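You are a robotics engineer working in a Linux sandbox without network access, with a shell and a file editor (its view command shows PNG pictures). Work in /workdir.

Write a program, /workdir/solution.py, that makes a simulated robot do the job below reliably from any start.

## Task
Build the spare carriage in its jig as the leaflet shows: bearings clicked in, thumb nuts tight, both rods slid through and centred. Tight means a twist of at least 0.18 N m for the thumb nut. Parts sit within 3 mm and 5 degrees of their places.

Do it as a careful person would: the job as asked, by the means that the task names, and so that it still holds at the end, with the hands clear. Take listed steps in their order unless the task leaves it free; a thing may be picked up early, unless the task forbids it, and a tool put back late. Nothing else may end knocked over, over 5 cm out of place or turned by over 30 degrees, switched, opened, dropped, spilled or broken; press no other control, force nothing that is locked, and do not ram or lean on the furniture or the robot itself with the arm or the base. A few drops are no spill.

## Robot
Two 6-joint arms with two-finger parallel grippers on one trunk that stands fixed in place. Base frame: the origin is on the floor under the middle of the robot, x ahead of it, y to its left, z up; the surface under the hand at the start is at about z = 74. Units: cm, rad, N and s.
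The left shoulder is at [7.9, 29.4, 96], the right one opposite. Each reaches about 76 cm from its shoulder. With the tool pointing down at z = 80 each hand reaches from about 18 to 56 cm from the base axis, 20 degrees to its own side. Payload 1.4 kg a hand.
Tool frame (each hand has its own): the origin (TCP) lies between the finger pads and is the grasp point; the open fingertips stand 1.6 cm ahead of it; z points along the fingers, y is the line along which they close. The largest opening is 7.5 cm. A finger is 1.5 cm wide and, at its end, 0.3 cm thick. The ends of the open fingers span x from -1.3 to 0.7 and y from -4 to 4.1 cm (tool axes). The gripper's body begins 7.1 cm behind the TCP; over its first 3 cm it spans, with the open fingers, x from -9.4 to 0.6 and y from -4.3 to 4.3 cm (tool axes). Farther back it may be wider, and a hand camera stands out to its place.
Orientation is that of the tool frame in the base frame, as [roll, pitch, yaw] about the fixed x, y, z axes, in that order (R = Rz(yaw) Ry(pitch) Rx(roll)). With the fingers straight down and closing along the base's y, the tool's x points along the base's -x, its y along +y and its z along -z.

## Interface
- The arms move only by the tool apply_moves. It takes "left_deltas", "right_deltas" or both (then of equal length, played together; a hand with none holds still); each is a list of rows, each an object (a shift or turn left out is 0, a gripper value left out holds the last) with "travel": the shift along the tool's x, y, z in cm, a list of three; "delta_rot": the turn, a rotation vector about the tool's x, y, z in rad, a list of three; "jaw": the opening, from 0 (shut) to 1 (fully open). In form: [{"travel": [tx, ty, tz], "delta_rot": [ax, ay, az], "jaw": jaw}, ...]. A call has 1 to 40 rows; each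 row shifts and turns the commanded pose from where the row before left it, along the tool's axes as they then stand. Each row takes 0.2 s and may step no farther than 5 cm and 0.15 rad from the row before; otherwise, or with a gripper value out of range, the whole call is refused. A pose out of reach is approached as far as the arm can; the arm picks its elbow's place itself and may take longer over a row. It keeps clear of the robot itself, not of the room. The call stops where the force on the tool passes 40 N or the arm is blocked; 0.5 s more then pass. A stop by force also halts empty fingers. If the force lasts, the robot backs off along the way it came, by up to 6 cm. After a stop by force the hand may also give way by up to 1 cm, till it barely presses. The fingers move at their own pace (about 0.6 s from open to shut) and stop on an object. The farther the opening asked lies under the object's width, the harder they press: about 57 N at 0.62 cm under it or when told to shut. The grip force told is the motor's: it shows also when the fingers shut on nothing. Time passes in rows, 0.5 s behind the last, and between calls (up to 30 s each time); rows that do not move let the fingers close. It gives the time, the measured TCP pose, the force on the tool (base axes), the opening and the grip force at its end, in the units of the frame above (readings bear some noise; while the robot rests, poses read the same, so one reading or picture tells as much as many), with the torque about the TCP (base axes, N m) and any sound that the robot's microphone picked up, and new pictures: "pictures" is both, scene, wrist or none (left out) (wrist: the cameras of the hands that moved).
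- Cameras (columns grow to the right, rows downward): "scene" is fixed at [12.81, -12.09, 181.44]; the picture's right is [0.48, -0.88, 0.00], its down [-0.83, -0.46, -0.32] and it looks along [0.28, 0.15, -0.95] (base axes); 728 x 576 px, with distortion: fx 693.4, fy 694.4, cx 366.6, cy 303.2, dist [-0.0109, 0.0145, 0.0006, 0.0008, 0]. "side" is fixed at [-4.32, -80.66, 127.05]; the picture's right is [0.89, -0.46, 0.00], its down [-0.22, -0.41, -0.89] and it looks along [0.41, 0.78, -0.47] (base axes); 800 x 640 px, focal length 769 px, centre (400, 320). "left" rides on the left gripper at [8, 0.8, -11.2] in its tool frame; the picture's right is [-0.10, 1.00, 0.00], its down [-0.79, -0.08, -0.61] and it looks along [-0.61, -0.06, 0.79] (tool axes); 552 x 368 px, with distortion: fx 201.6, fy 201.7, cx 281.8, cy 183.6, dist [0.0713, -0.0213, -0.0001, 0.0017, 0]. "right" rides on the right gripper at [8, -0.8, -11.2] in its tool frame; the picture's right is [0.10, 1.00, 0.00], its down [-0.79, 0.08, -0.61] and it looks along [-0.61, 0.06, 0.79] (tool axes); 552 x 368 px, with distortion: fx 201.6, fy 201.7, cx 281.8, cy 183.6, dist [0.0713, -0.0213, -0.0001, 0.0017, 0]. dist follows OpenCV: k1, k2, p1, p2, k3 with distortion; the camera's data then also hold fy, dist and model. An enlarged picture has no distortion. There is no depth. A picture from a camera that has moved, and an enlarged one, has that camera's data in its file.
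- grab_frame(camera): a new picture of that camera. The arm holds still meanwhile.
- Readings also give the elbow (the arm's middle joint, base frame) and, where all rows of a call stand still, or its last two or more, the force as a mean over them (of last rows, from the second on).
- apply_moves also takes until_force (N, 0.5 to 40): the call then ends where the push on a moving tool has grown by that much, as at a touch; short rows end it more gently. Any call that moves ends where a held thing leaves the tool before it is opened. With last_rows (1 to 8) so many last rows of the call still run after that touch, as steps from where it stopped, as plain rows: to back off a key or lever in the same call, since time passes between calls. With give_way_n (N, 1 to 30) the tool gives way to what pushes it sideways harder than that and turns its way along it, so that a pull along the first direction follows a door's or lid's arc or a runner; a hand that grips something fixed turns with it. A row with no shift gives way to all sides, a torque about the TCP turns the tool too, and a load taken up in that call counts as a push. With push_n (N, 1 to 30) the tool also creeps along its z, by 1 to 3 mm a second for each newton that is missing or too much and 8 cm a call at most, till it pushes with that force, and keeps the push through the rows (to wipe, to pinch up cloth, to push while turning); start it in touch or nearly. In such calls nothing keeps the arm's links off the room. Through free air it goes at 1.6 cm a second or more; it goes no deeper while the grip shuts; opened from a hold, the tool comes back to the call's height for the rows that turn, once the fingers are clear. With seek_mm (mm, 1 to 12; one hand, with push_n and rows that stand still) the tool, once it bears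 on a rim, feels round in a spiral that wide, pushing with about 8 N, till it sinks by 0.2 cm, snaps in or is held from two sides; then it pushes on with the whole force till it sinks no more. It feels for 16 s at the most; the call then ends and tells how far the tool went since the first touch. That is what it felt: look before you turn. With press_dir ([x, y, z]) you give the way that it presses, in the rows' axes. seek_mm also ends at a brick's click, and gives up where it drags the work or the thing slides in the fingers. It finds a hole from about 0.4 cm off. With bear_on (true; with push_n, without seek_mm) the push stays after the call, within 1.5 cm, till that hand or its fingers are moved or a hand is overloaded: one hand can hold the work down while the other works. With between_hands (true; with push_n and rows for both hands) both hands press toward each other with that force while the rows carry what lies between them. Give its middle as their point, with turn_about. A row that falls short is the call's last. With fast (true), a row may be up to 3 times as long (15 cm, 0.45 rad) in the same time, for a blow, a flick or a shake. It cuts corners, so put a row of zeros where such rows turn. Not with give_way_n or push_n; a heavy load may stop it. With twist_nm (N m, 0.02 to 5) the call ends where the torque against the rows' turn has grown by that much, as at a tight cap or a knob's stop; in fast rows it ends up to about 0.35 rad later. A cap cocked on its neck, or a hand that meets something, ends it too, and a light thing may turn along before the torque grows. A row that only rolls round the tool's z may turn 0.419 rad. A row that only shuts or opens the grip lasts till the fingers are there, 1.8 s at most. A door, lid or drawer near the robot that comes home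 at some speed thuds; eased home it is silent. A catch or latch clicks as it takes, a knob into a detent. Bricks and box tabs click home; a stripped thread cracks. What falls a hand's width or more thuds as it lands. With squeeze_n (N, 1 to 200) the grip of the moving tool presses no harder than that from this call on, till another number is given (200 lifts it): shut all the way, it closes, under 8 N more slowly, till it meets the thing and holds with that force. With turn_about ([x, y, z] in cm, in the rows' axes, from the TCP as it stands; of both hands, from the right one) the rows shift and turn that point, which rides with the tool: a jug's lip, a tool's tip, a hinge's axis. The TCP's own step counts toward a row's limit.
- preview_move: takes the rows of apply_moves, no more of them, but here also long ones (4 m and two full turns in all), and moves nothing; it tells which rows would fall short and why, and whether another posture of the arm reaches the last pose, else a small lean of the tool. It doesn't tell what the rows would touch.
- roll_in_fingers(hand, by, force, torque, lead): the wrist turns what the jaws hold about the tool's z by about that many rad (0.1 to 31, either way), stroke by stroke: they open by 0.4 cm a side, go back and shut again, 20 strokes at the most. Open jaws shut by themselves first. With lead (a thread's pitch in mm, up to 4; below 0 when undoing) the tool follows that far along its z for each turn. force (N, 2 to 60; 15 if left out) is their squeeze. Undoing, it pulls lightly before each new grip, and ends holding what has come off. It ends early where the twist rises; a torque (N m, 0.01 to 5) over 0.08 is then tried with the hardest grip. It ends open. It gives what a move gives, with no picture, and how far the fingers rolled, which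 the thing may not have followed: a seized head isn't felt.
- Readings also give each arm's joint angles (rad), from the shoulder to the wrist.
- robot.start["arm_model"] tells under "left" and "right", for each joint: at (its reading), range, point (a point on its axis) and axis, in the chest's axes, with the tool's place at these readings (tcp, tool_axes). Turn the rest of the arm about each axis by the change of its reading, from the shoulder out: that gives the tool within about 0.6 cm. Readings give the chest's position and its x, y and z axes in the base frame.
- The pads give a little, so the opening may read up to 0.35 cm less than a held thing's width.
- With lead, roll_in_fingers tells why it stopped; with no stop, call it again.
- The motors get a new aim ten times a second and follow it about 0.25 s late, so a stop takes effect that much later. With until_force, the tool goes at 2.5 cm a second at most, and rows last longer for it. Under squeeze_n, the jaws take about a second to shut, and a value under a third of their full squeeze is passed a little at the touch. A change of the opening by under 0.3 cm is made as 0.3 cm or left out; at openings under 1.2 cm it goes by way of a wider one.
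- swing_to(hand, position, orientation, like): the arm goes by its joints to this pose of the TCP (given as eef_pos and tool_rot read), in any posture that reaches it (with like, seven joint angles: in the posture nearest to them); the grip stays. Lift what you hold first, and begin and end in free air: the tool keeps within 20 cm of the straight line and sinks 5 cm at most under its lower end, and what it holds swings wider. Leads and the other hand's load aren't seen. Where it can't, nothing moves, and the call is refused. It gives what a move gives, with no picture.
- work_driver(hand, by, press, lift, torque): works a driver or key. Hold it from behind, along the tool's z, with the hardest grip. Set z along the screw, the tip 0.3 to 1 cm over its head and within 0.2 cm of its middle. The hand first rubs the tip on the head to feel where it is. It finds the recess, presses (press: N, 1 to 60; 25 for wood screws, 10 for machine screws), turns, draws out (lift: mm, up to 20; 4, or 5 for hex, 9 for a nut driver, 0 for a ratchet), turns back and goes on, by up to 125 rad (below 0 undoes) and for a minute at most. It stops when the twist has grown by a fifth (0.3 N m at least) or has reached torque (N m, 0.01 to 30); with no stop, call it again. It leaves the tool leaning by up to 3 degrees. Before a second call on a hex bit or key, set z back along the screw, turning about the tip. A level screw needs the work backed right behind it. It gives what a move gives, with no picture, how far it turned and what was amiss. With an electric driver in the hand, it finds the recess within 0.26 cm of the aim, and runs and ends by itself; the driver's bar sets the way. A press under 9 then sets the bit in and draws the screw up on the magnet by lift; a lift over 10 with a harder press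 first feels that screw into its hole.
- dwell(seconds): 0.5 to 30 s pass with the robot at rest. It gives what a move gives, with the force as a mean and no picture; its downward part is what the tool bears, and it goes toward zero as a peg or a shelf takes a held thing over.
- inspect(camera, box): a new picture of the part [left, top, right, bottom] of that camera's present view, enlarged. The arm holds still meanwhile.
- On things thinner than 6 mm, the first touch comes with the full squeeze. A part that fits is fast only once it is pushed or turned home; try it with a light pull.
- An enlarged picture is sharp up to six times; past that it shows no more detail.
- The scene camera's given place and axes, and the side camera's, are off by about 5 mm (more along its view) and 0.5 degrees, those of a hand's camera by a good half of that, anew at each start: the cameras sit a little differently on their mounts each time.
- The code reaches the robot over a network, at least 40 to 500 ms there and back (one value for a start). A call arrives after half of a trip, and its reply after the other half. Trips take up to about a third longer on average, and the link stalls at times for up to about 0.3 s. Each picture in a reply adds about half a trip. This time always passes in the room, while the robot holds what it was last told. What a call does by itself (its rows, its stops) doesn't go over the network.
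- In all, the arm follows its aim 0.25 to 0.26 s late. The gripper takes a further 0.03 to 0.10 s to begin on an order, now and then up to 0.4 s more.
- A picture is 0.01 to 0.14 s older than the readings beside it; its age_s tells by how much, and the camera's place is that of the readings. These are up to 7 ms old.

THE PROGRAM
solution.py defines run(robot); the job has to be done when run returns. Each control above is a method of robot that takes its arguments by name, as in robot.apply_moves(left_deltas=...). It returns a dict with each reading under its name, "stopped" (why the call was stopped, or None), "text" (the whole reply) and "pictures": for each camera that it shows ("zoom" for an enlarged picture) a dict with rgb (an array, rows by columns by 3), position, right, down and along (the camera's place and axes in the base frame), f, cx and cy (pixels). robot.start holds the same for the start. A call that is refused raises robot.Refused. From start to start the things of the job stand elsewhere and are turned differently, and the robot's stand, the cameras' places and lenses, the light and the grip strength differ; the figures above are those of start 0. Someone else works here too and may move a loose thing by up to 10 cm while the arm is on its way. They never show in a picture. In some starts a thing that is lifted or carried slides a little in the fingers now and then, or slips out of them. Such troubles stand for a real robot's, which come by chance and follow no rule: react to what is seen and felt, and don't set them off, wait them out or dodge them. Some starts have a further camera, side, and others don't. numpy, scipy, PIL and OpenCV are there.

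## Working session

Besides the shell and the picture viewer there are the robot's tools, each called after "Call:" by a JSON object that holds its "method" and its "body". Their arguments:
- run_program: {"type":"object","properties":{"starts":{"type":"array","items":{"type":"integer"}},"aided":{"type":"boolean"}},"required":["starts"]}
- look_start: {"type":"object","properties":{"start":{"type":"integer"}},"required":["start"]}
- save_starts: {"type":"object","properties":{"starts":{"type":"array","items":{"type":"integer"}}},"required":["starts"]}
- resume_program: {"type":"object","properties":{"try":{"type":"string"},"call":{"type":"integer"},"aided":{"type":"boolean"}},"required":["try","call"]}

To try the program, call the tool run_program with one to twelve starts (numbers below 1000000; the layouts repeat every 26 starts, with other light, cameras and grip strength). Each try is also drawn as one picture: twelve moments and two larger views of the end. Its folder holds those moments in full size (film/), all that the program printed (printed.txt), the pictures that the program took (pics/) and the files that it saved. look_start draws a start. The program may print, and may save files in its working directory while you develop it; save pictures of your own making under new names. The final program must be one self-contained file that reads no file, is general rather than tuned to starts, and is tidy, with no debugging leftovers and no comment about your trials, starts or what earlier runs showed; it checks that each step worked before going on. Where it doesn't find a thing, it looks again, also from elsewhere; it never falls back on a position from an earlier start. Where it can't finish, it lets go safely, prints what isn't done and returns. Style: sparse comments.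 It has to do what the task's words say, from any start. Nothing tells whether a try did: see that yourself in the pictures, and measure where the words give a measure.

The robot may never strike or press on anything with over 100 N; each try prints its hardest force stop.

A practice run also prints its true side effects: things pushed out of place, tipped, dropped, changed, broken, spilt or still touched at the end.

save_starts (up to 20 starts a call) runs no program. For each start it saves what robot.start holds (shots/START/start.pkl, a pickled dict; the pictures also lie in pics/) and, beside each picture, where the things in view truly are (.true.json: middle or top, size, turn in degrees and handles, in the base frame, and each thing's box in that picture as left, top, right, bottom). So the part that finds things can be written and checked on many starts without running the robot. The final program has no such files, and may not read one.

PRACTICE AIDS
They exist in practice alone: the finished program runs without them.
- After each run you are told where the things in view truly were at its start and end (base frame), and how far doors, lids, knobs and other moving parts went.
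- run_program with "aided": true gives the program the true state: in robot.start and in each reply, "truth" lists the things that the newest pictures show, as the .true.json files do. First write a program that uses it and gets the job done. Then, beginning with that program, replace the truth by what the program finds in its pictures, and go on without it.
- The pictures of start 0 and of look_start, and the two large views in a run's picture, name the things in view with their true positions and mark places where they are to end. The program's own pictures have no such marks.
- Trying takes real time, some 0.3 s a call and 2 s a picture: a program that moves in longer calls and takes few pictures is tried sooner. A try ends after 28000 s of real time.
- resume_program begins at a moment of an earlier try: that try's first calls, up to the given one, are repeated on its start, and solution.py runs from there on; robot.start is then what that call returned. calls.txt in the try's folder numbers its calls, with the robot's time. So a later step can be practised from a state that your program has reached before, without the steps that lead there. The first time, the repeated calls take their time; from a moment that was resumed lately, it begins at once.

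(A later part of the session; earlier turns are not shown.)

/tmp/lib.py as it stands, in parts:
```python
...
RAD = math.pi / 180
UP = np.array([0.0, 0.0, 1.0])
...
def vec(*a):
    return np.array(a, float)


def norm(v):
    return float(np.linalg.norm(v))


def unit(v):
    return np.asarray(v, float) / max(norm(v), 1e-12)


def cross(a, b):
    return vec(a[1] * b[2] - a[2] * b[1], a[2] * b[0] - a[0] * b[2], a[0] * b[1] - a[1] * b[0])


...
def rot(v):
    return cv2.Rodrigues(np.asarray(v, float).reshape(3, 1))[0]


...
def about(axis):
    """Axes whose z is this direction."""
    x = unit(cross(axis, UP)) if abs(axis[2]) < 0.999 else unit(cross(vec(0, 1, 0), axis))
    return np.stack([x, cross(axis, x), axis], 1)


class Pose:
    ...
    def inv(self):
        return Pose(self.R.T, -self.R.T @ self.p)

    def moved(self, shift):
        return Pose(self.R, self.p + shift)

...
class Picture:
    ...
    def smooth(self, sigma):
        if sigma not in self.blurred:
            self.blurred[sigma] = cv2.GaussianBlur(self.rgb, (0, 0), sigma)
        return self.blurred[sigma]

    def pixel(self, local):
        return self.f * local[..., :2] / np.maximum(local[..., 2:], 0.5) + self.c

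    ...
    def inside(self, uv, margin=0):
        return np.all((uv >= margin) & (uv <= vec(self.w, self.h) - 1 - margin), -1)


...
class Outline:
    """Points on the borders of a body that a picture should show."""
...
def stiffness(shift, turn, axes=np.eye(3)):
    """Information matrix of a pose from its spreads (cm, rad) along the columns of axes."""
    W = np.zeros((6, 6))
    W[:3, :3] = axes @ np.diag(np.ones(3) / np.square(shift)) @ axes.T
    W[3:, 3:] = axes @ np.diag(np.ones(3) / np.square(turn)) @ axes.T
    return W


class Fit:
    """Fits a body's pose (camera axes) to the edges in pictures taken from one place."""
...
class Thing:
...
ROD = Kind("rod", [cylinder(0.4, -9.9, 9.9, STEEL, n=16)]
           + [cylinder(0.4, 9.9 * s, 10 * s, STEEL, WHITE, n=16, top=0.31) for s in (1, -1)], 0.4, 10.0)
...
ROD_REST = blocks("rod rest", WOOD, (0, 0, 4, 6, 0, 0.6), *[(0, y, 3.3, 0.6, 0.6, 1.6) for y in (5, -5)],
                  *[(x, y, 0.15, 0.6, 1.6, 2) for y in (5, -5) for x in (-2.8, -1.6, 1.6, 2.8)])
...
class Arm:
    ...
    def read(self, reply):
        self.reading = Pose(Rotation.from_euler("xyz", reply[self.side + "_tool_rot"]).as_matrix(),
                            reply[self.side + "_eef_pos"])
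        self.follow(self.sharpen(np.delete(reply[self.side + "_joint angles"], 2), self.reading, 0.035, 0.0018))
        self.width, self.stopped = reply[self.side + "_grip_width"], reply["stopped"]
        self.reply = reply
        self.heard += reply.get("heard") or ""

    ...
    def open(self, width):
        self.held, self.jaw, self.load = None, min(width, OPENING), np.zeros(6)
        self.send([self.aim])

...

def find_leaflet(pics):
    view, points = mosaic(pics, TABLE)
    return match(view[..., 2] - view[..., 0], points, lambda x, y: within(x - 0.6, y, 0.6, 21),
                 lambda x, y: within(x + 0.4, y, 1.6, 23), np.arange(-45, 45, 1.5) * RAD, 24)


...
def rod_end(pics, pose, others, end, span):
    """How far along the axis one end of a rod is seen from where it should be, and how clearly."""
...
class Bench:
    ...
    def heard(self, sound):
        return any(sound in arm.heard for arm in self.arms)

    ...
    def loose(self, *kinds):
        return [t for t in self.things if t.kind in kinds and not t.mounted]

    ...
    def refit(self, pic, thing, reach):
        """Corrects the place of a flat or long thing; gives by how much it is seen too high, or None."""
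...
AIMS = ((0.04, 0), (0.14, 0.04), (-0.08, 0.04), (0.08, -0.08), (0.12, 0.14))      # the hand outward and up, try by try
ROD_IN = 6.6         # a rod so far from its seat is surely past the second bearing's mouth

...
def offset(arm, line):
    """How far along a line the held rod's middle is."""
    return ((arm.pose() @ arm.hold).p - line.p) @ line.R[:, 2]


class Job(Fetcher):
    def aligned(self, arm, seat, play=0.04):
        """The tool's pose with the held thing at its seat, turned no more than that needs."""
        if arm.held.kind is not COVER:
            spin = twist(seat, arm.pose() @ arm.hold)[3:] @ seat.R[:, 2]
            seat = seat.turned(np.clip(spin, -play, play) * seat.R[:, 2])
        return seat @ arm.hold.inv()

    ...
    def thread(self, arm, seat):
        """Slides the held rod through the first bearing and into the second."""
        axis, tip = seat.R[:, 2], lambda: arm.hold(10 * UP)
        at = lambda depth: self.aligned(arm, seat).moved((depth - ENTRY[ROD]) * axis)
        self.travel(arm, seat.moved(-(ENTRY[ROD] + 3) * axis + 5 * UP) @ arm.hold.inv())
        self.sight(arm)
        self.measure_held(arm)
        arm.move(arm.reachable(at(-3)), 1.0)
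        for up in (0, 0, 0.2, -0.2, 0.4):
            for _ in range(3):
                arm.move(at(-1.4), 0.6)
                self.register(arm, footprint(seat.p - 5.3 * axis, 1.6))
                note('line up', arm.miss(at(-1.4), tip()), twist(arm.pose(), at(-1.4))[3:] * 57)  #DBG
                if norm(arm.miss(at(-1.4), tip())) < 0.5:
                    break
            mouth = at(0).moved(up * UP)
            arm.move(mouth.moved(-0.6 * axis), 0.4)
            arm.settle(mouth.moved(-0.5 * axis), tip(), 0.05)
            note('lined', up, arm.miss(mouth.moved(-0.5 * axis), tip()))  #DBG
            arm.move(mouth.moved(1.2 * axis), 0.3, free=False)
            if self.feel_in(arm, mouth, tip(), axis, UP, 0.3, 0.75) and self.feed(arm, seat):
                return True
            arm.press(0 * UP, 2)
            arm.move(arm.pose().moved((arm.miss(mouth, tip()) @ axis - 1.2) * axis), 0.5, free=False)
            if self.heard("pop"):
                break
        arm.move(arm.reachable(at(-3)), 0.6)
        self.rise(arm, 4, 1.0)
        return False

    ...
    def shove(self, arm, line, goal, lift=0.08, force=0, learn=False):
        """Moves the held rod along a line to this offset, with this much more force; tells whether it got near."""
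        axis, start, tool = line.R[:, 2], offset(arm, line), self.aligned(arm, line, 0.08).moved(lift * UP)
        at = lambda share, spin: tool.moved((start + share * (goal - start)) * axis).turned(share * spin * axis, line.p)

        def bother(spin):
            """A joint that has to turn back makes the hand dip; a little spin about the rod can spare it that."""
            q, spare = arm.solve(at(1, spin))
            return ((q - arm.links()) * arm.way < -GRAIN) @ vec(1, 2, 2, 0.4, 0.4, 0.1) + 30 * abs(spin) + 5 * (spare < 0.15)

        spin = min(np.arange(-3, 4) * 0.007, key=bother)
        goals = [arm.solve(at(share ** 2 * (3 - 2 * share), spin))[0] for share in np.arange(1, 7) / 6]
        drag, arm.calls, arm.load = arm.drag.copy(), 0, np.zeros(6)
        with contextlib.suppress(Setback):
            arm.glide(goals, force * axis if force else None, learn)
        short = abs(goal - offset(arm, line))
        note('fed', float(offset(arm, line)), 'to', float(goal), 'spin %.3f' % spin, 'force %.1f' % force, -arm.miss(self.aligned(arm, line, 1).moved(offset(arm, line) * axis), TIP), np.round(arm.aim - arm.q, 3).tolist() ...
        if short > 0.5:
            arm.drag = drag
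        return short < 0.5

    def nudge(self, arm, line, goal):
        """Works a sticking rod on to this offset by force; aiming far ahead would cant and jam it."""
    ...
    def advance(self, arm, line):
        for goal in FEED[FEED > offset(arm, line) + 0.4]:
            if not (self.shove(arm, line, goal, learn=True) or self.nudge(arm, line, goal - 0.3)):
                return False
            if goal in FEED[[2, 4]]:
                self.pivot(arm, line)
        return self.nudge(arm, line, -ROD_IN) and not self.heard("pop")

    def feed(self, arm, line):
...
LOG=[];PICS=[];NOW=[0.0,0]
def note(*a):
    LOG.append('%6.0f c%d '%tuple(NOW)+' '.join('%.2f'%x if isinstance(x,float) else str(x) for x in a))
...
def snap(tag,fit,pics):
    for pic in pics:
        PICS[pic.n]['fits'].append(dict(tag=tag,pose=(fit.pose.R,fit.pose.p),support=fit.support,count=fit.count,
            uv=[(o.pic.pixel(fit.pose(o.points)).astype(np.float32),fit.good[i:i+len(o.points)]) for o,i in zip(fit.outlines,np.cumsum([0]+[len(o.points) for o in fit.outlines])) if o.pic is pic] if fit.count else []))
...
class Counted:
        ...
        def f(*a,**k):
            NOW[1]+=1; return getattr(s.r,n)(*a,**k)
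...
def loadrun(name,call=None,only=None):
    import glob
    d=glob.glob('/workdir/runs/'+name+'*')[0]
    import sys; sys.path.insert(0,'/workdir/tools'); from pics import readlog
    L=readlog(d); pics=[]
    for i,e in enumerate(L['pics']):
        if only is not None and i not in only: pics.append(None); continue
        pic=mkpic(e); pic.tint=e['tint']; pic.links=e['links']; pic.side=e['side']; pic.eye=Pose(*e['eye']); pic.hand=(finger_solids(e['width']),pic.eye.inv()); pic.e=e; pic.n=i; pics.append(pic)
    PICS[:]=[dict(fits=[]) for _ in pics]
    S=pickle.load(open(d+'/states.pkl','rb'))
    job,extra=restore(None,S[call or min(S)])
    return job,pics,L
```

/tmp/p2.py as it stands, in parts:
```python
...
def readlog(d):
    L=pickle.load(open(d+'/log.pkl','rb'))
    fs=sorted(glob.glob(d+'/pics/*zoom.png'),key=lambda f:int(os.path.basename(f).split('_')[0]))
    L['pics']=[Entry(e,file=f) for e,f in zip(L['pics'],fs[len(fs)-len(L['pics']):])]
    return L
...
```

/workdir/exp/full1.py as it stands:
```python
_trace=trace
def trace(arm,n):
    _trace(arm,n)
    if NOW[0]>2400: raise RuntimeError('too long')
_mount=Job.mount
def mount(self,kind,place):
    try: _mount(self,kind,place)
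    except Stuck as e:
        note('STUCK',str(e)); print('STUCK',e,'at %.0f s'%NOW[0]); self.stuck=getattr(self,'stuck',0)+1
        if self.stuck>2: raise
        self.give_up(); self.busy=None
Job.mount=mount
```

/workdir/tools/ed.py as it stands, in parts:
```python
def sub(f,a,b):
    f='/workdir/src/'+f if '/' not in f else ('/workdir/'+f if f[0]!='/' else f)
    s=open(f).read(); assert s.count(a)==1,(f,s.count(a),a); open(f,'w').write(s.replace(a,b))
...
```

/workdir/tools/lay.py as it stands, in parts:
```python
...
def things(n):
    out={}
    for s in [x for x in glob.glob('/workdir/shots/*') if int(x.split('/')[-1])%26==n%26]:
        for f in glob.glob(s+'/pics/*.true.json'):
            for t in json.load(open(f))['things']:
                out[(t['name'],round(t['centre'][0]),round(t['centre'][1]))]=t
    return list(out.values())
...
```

```bash
cd /workdir && python3 - <<'EOF'
import sys; sys.path.insert(0,'/workdir/tools')
from ed import *
sub('i_job.py',"""        return self.nudge(arm, line, -ROD_IN) and not self.heard("pop")
""","""        self.nudge(arm, line, 0.2 - ROD_IN)
        return offset(arm, line) > -ROD_IN and not self.heard("pop")
""")
sub('i_job.py',"ROD_IN = 6.6 ","ROD_IN = 6.8 ")
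sub('i_job.py',"""        axis, start, tool = line.R[:, 2], offset(arm, line), self.aligned(arm, line, 0.08).moved(lift * UP)
""","""        if self.heard("pop"):
            lift = -0.12      # keeps a loosened bearing down between its clip's ends
        axis, start, tool = line.R[:, 2], offset(arm, line), self.aligned(arm, line, 0.08).moved(lift * UP)
""")
sub('e_find.py',"def find_leaflet(pics):",'''def find_askew(pic, rest):
    """Searches a close picture for a rod that lies anyhow on or beside its rest; gives its pose, or None."""
    image, camera, choices = pic.smooth(1.5), pic.pose.inv(), []
    gx, gy = (cv2.Sobel(image, cv2.CV_32F, dx, 1 - dx, scale=0.25) for dx in (1, 0))
    asides, lengths = np.arange(-10, 10, 0.1), np.linspace(-9, 9, 24)
    for (height, slope), yaw in itertools.product(((2.1, 0), (1.6, 0.12), (1.6, -0.12), (0.4, 0)), np.arange(-45, 45, 0.7) * RAD):
        axis = rest.R @ unit(vec(math.sin(yaw), math.cos(yaw), slope))
        centres = rest(np.c_[asides, 0 * asides, height + 0 * asides])
        line = camera((centres[:, None] + lengths[:, None] * axis).reshape(-1, 3))
        side = np.cross(line, camera.R @ axis)
        side *= 0.4 / np.linalg.norm(side, axis=1, keepdims=True)
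        edges = pic.pixel(line + side), pic.pixel(line - side)
        normal = (edges[0] - edges[1]) / np.linalg.norm(edges[0] - edges[1], axis=1, keepdims=True)
        strengths = []
        for uv in edges:
            u, v = np.clip(np.round(uv), 0, np.array(image.shape[1::-1]) - 1).astype(int).T
            strength = np.linalg.norm(normal[:, :1] * gx[v, u] + normal[:, 1:] * gy[v, u], axis=1)
            strengths.append(np.minimum(strength, 12) * pic.inside(uv, 2))
        merits = np.minimum(*strengths).reshape(len(asides), -1).mean(1)
        choices.append((merits.max(), Pose(about(axis), centres[merits.argmax()])))
    firm, fits = stiffness(0.5, 0.04), []
    for _, pose in sorted(choices, key=lambda c: -c[0])[:8]:
        pose = camera @ pose
        shift, clearness = max((rod_end([pic], pose, [pic.hand], end, 4.0) for end in (-1, 1)), key=lambda e: e[1])
        fits.append(Fit([pic], ROD.solids, pose @ Pose(p=shift * (clearness > 3) * UP), firm, [pic.hand], (6, 4, 3, 2.5)))
    fit = max(fits, key=lambda f: f.support * min(1, f.count / 150))
    note('askew', fit.support, fit.count, rest.inv()((pic.pose @ fit.pose).p), (rest.inv() @ pic.pose @ fit.pose).R[:, 2]); snap('askew', fit, [pic])  #DBG
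    return pic.pose @ fit.pose if fit.support > 0.55 and fit.count > 100 else None


def find_leaflet(pics):''')
EOF
./mk.sh exp/full1.py; cat > /tmp/s7.py <<'EOF'
exec(open('/tmp/lib.py').read())
import time
from PIL import Image
np.set_printoptions(precision=2,suppress=True,linewidth=200)
import sys; sys.path.insert(0,'/workdir/tools'); from pics import readlog
L=readlog('/workdir/runs/032_start11440')['pics']
idx=[i for i,e in enumerate(L) if e['t']>1530 and any(f['tag']=='refit' for f in e['fits'])][:11]
job,pics,L=loadrun('032_start11440',783,only=idx)
rest=job.loose(ROD_REST)[0]; ims=[]
for i in idx:
    pic=pics[i]; t=time.time()
    r=Thing(ROD_REST,rest.pose); job.things.append(r); high=job.refit(pic,r,1.5); job.things.remove(r)
    if high is not None: pic.pose=pic.pose.moved(-high*UP)
    pose=find_askew(pic,r.pose)
    print(i,high,LOG[-1] if 'LOG' in globals() else '',round(time.time()-t,1))
    im=np.ascontiguousarray(pic.e['rgb']).copy()
    if pose:
        o=Outline(pic,ROD.solids,pic.pose.inv()@pose,[],4.0)
        for uv in pic.pixel((pic.pose.inv()@pose)(o.points)): cv2.circle(im,tuple(np.round(uv).astype(int).tolist()),1,(255,0,0),-1)
    ims.append(cv2.resize(im,(368,245)))
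ims+=[0*ims[0]]*(12-len(ims))
Image.fromarray(np.vstack([np.hstack(ims[k:k+4]) for k in (0,4,8)])).save('/tmp/o.png')
print('truth', rot(vec(0,0,-(-72+90)*RAD))@vec(41.1-37.8,-0.2,1.6))
EOF
sed -n 1,8p exp/dbg0.py | cut -c1-200; python3 /tmp/s7.py
```

```text
import pickle,time,os
np.set_printoptions(precision=2,suppress=True,linewidth=220)
LOG=[];PICS=[];NOW=[0.0,0]
def note(*a):
    LOG.append('%6.0f c%d '%tuple(NOW)+' '.join('%.2f'%x if isinstance(x,float) else str(x) for x in a))
TR=[]
def trace(arm,n):
    r=arm.reply; NOW[0]=r["time"]
170 -0.06960319714033858      0 c0 askew 0.90 212 [-2.66 -0.18  0.79] [-0.02  1.   -0.06] 1.3
171 0.013187008023820113      0 c0 askew 0.77 168 [-2.58 -1.34  1.36] [-0.07  0.99 -0.13] 1.2
174 -0.10090116110038139      0 c0 askew 0.87 207 [-2.6   0.01  0.74] [-0.02  1.   -0.05] 1.3
176 -0.08046489759847475      0 c0 askew 0.81 199 [-2.19  0.26  1.42] [-0.    1.   -0.01] 1.3
177 0.06128708179340947      0 c0 askew 0.86 171 [-2.2   0.33  1.84] [-0.    1.   -0.02] 1.2
211 -0.019761943091921808      0 c0 askew 0.84 194 [ 2.4  -1.64  0.55] [ 0.    1.   -0.01] 1.0
212 -0.011208897118308414      0 c0 askew 0.77 149 [ 2.23 -1.52  1.81] [ 0.    1.   -0.05] 1.1
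214 0.07365223201277615      0 c0 askew 0.86 206 [ 3.26 -0.03  1.45] [ 0.22  0.97 -0.13] 1.0
216 0.008625873990496302      0 c0 askew 0.89 210 [ 3.12 -0.92  1.45] [ 0.22  0.96 -0.14] 1.1
230 -0.040133133018272815      0 c0 askew 0.89 201 [ 3.57 -1.11  0.33] [ 0.17  0.99 -0.01] 1.1
232 0.06489037330543113      0 c0 askew 0.93 230 [ 3.28 -0.07  1.38] [ 0.21  0.97 -0.11] 1.1
truth [ 3.08 -1.21  1.6 ]
```

View /tmp/o.png

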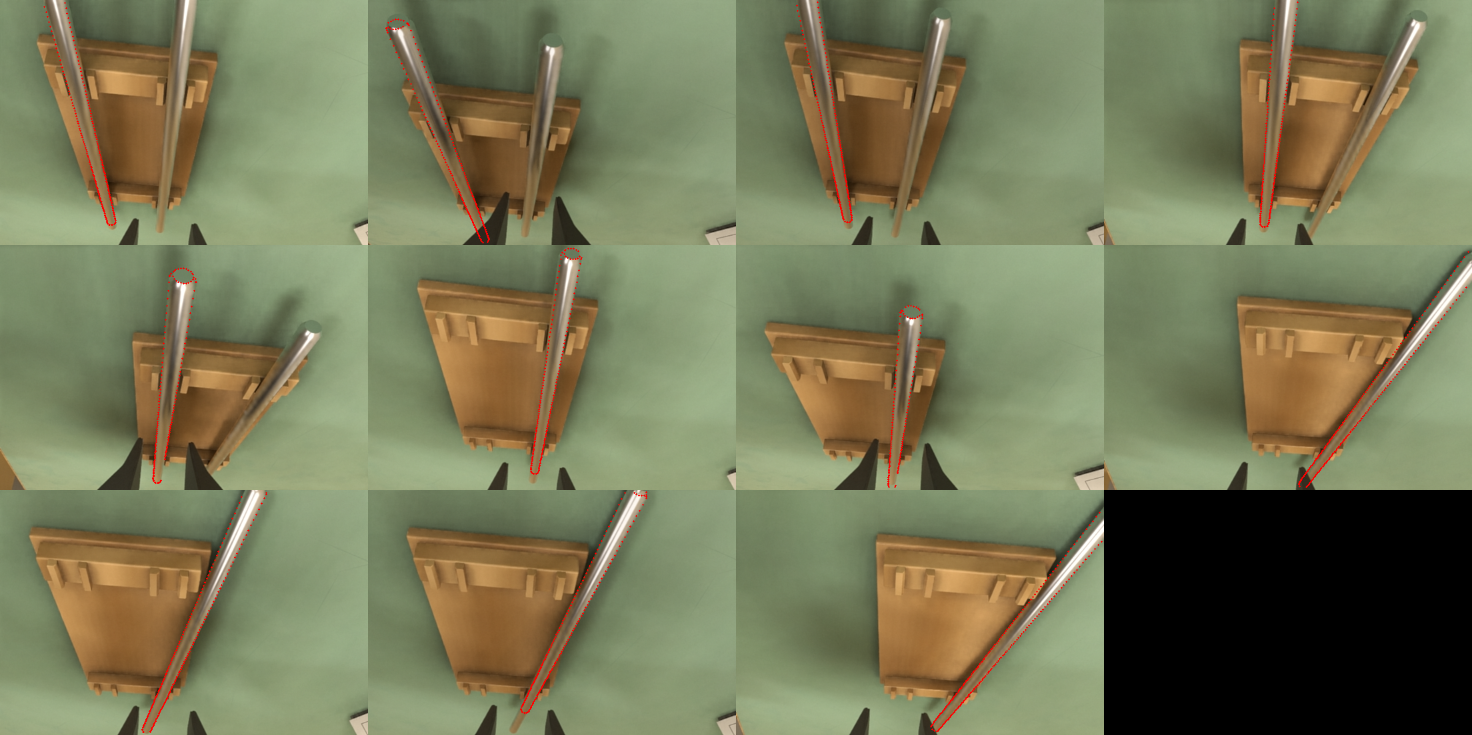

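```bash
cd /workdir && ls && wc -l src/*.py && cat mk.sh && cat exp/dbg0.py && cat exp/full1.py && grep -n "DBG" src/*.py | wc -l
```

```text
exp
mk.sh
pics
runs
shots
solution.py
src
src_v21
src_v22
src_v23
src_v26
src_v27
src_v28
src_v30
src_v31
src_v32
start0
tools
   163 src/a_geom.py
   305 src/b_vision.py
   106 src/c_models.py
   302 src/d_arm.py
   410 src/e_find.py
   165 src/f_plan.py
   388 src/g_bench.py
   355 src/h_fetch.py
   559 src/i_job.py
  2753 total
#!/bin/bash
# mk.sh [run-folder call] [extra.py]
cd /workdir; cat src/*.py exp/dbg0.py tools/refine.py tools/dbg.py tools/load.py > /tmp/lib.py
cat src/*.py exp/dbg0.py > solution.py
if [ -d "$1" ]; then python - "$1" "$2" >> solution.py <<'P'
import sys,pickle,base64,zlib
S=pickle.load(open(sys.argv[1]+'/states.pkl','rb')); c=int(sys.argv[2])
print('import base64,zlib\nRESUME=(%d,pickle.loads(zlib.decompress(base64.b64decode(%r))))'%(c,base64.b64encode(zlib.compress(pickle.dumps(S[c])))))
P
shift; shift; fi
for f in "$@"; do cat $f >> solution.py; done
import pickle,time,os
np.set_printoptions(precision=2,suppress=True,linewidth=220)
LOG=[];PICS=[];NOW=[0.0,0]
def note(*a):
    LOG.append('%6.0f c%d '%tuple(NOW)+' '.join('%.2f'%x if isinstance(x,float) else str(x) for x in a))
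TR=[]
def trace(arm,n):
    r=arm.reply; NOW[0]=r["time"]
    TR.append(dict(t=r['time'],side=arm.side,n=n,q=arm.q.copy(),aim=arm.aim.copy(),way=arm.way.copy(),load=arm.load.copy(),drag=arm.drag.copy(),w=arm.width,g=r[arm.side+'_grasp_force'],F=r[arm.side+'_ft_force'],M=r[arm.side+'_moment'],p=arm.pose().p))
    extra=[l for l in r['text'].split('\n') if not l.startswith(('left_','right_','time','chest','stops so far')) and 'joints allow' not in l]
    if extra: note('   text',arm.side,' | '.join(extra)[:260])
def keep(arm,pic):
    pic.n=len(PICS)
    PICS.append(dict(t=NOW[0],side=arm.side,call=NOW[1],f=pic.f,c=pic.c,pose=(pic.pose.R,pic.pose.p),links=pic.links,tint=pic.tint,width=arm.width,eye=(arm.eye.R,arm.eye.p),hold=(arm.hold.R,arm.hold.p),held=arm.held and arm.held.kind.name,fits=[]))
def snap(tag,fit,pics):
    for pic in pics:
        PICS[pic.n]['fits'].append(dict(tag=tag,pose=(fit.pose.R,fit.pose.p),support=fit.support,count=fit.count,
            uv=[(o.pic.pixel(fit.pose(o.points)).astype(np.float32),fit.good[i:i+len(o.points)]) for o,i in zip(fit.outlines,np.cumsum([0]+[len(o.points) for o in fit.outlines])) if o.pic is pic] if fit.count else []))
def dump():
    note('CPU',time.process_time())
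    open('log.txt','w').write('\n'.join(LOG)+'\n'); pickle.dump(dict(pics=PICS,trace=TR),open('log.pkl','wb'))
class Counted:
    def __init__(s,r): s.r=r; s.start=r.start; s.Refused=r.Refused
    def __getattr__(s,n):
        def f(*a,**k):
            NOW[1]+=1; return getattr(s.r,n)(*a,**k)
        return f
def plain(x,job):
    if isinstance(x,Pose): return ('Pose',x.R,x.p)
    if isinstance(x,Thing): return ('Thing',job.things.index(x))
    if isinstance(x,Arm): return ('Arm',x.side)
    if isinstance(x,Solid): return ('Solid',x.__dict__)
    return x
def unplain(x,job):
    if isinstance(x,tuple) and x and isinstance(x[0],str):
        if x[0]=='Pose': return Pose(x[1],x[2])
        if x[0]=='Thing': return job.things[x[1]]
        if x[0]=='Arm': return getattr(job,x[1])
        if x[0]=='Solid': s=Solid.__new__(Solid); s.__dict__.update(x[1]); return s
    return x
STATES={}
def checkpoint(job,tag,**k):
    note('CHECKPOINT',tag,'call',NOW[1])
    STATES[NOW[1]]=copy.deepcopy(dict(tag=tag,t=NOW[0],extra={a:plain(b,job) for a,b in k.items()},things=[(t.kind.name,t.pose.R,t.pose.p,t.merit,t.mounted) for t in job.things],
        job={a:plain(b,job) for a,b in job.__dict__.items() if a not in('things','arms','left','right','bad_grips')},
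        arms=[{a:plain(b,job) for a,b in arm.__dict__.items() if a not in('robot','kin','reply')}|{'base':arm.kin.base} for arm in job.arms]))
    STATES[NOW[1]]['arms']=[a|{'lens':{k:(v if k!='rgb' else np.zeros((368,552,0))) for k,v in a['lens'].items()}} for a in STATES[NOW[1]]['arms']]
    pickle.dump(STATES,open('states.pkl','wb')); open('log.txt','w').write('\n'.join(LOG)+'\n')
def restore(robot,S):
    job=Job.__new__(Job); K={k.name:k for k in globals().values() if isinstance(k,Kind)}; job.things=[]
    for n,R,p,m,mo in S['things']:
        t=Thing(K[n],Pose(R,p),m); t.mounted=mo; job.things.append(t)
    job.arms=job.right,job.left=Arm.__new__(Arm),Arm.__new__(Arm)
    for arm,d in zip(job.arms,S['arms']):
        arm.calls=0; arm.__dict__.update({a:unplain(b,job) for a,b in d.items()}); arm.robot=robot; arm.kin=Kinematics(arm.side,d['base'])
    job.failures=[]; job.bad_grips=[]; job.__dict__.update({a:unplain(b,job) for a,b in S['job'].items()})
    return job,{a:unplain(b,job) for a,b in S['extra'].items()}
RESUME=None
def run(robot):
    import traceback
    robot=Counted(robot)
    try:
        if RESUME:
            job,extra=restore(robot,RESUME[1]); NOW[:]=RESUME[1]['t'],RESUME[0]
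        else: job,extra=Job(robot),{}
        main(job,extra)
    except Exception:
        note(traceback.format_exc()); print(traceback.format_exc().strip().split('\n')[-1],'at %.0f s'%NOW[0])
    finally: dump()
def main(job,extra):
    if not job.jig: job.survey()
    if RESUME:
        job.busy and job.busy.resume()
    for kind,pose in STEPS:
        place=job.jig@pose
        if not any(t.mounted and t.kind is kind and norm(t.pose.p-place.p)<1 for t in job.things):
            if 'thing' in extra:
                th=extra.pop('thing')
                if {BEARING: job.click, NUT: job.screw_down, ROD: job.centre}.get(kind, job.check)(th,place): th.pose,th.mounted=place,True; continue
            checkpoint(job,kind.name); job.mount(kind,place)
    checkpoint(job,'end'); job.busy and job.park(job.busy); print('done at %.0f s'%NOW[0])
_trace=trace
def trace(arm,n):
    _trace(arm,n)
    if NOW[0]>2400: raise RuntimeError('too long')
_mount=Job.mount
def mount(self,kind,place):
    try: _mount(self,kind,place)
    except Stuck as e:
        note('STUCK',str(e)); print('STUCK',e,'at %.0f s'%NOW[0]); self.stuck=getattr(self,'stuck',0)+1
        if self.stuck>2: raise
        self.give_up(); self.busy=None
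Job.mount=mount
52
```

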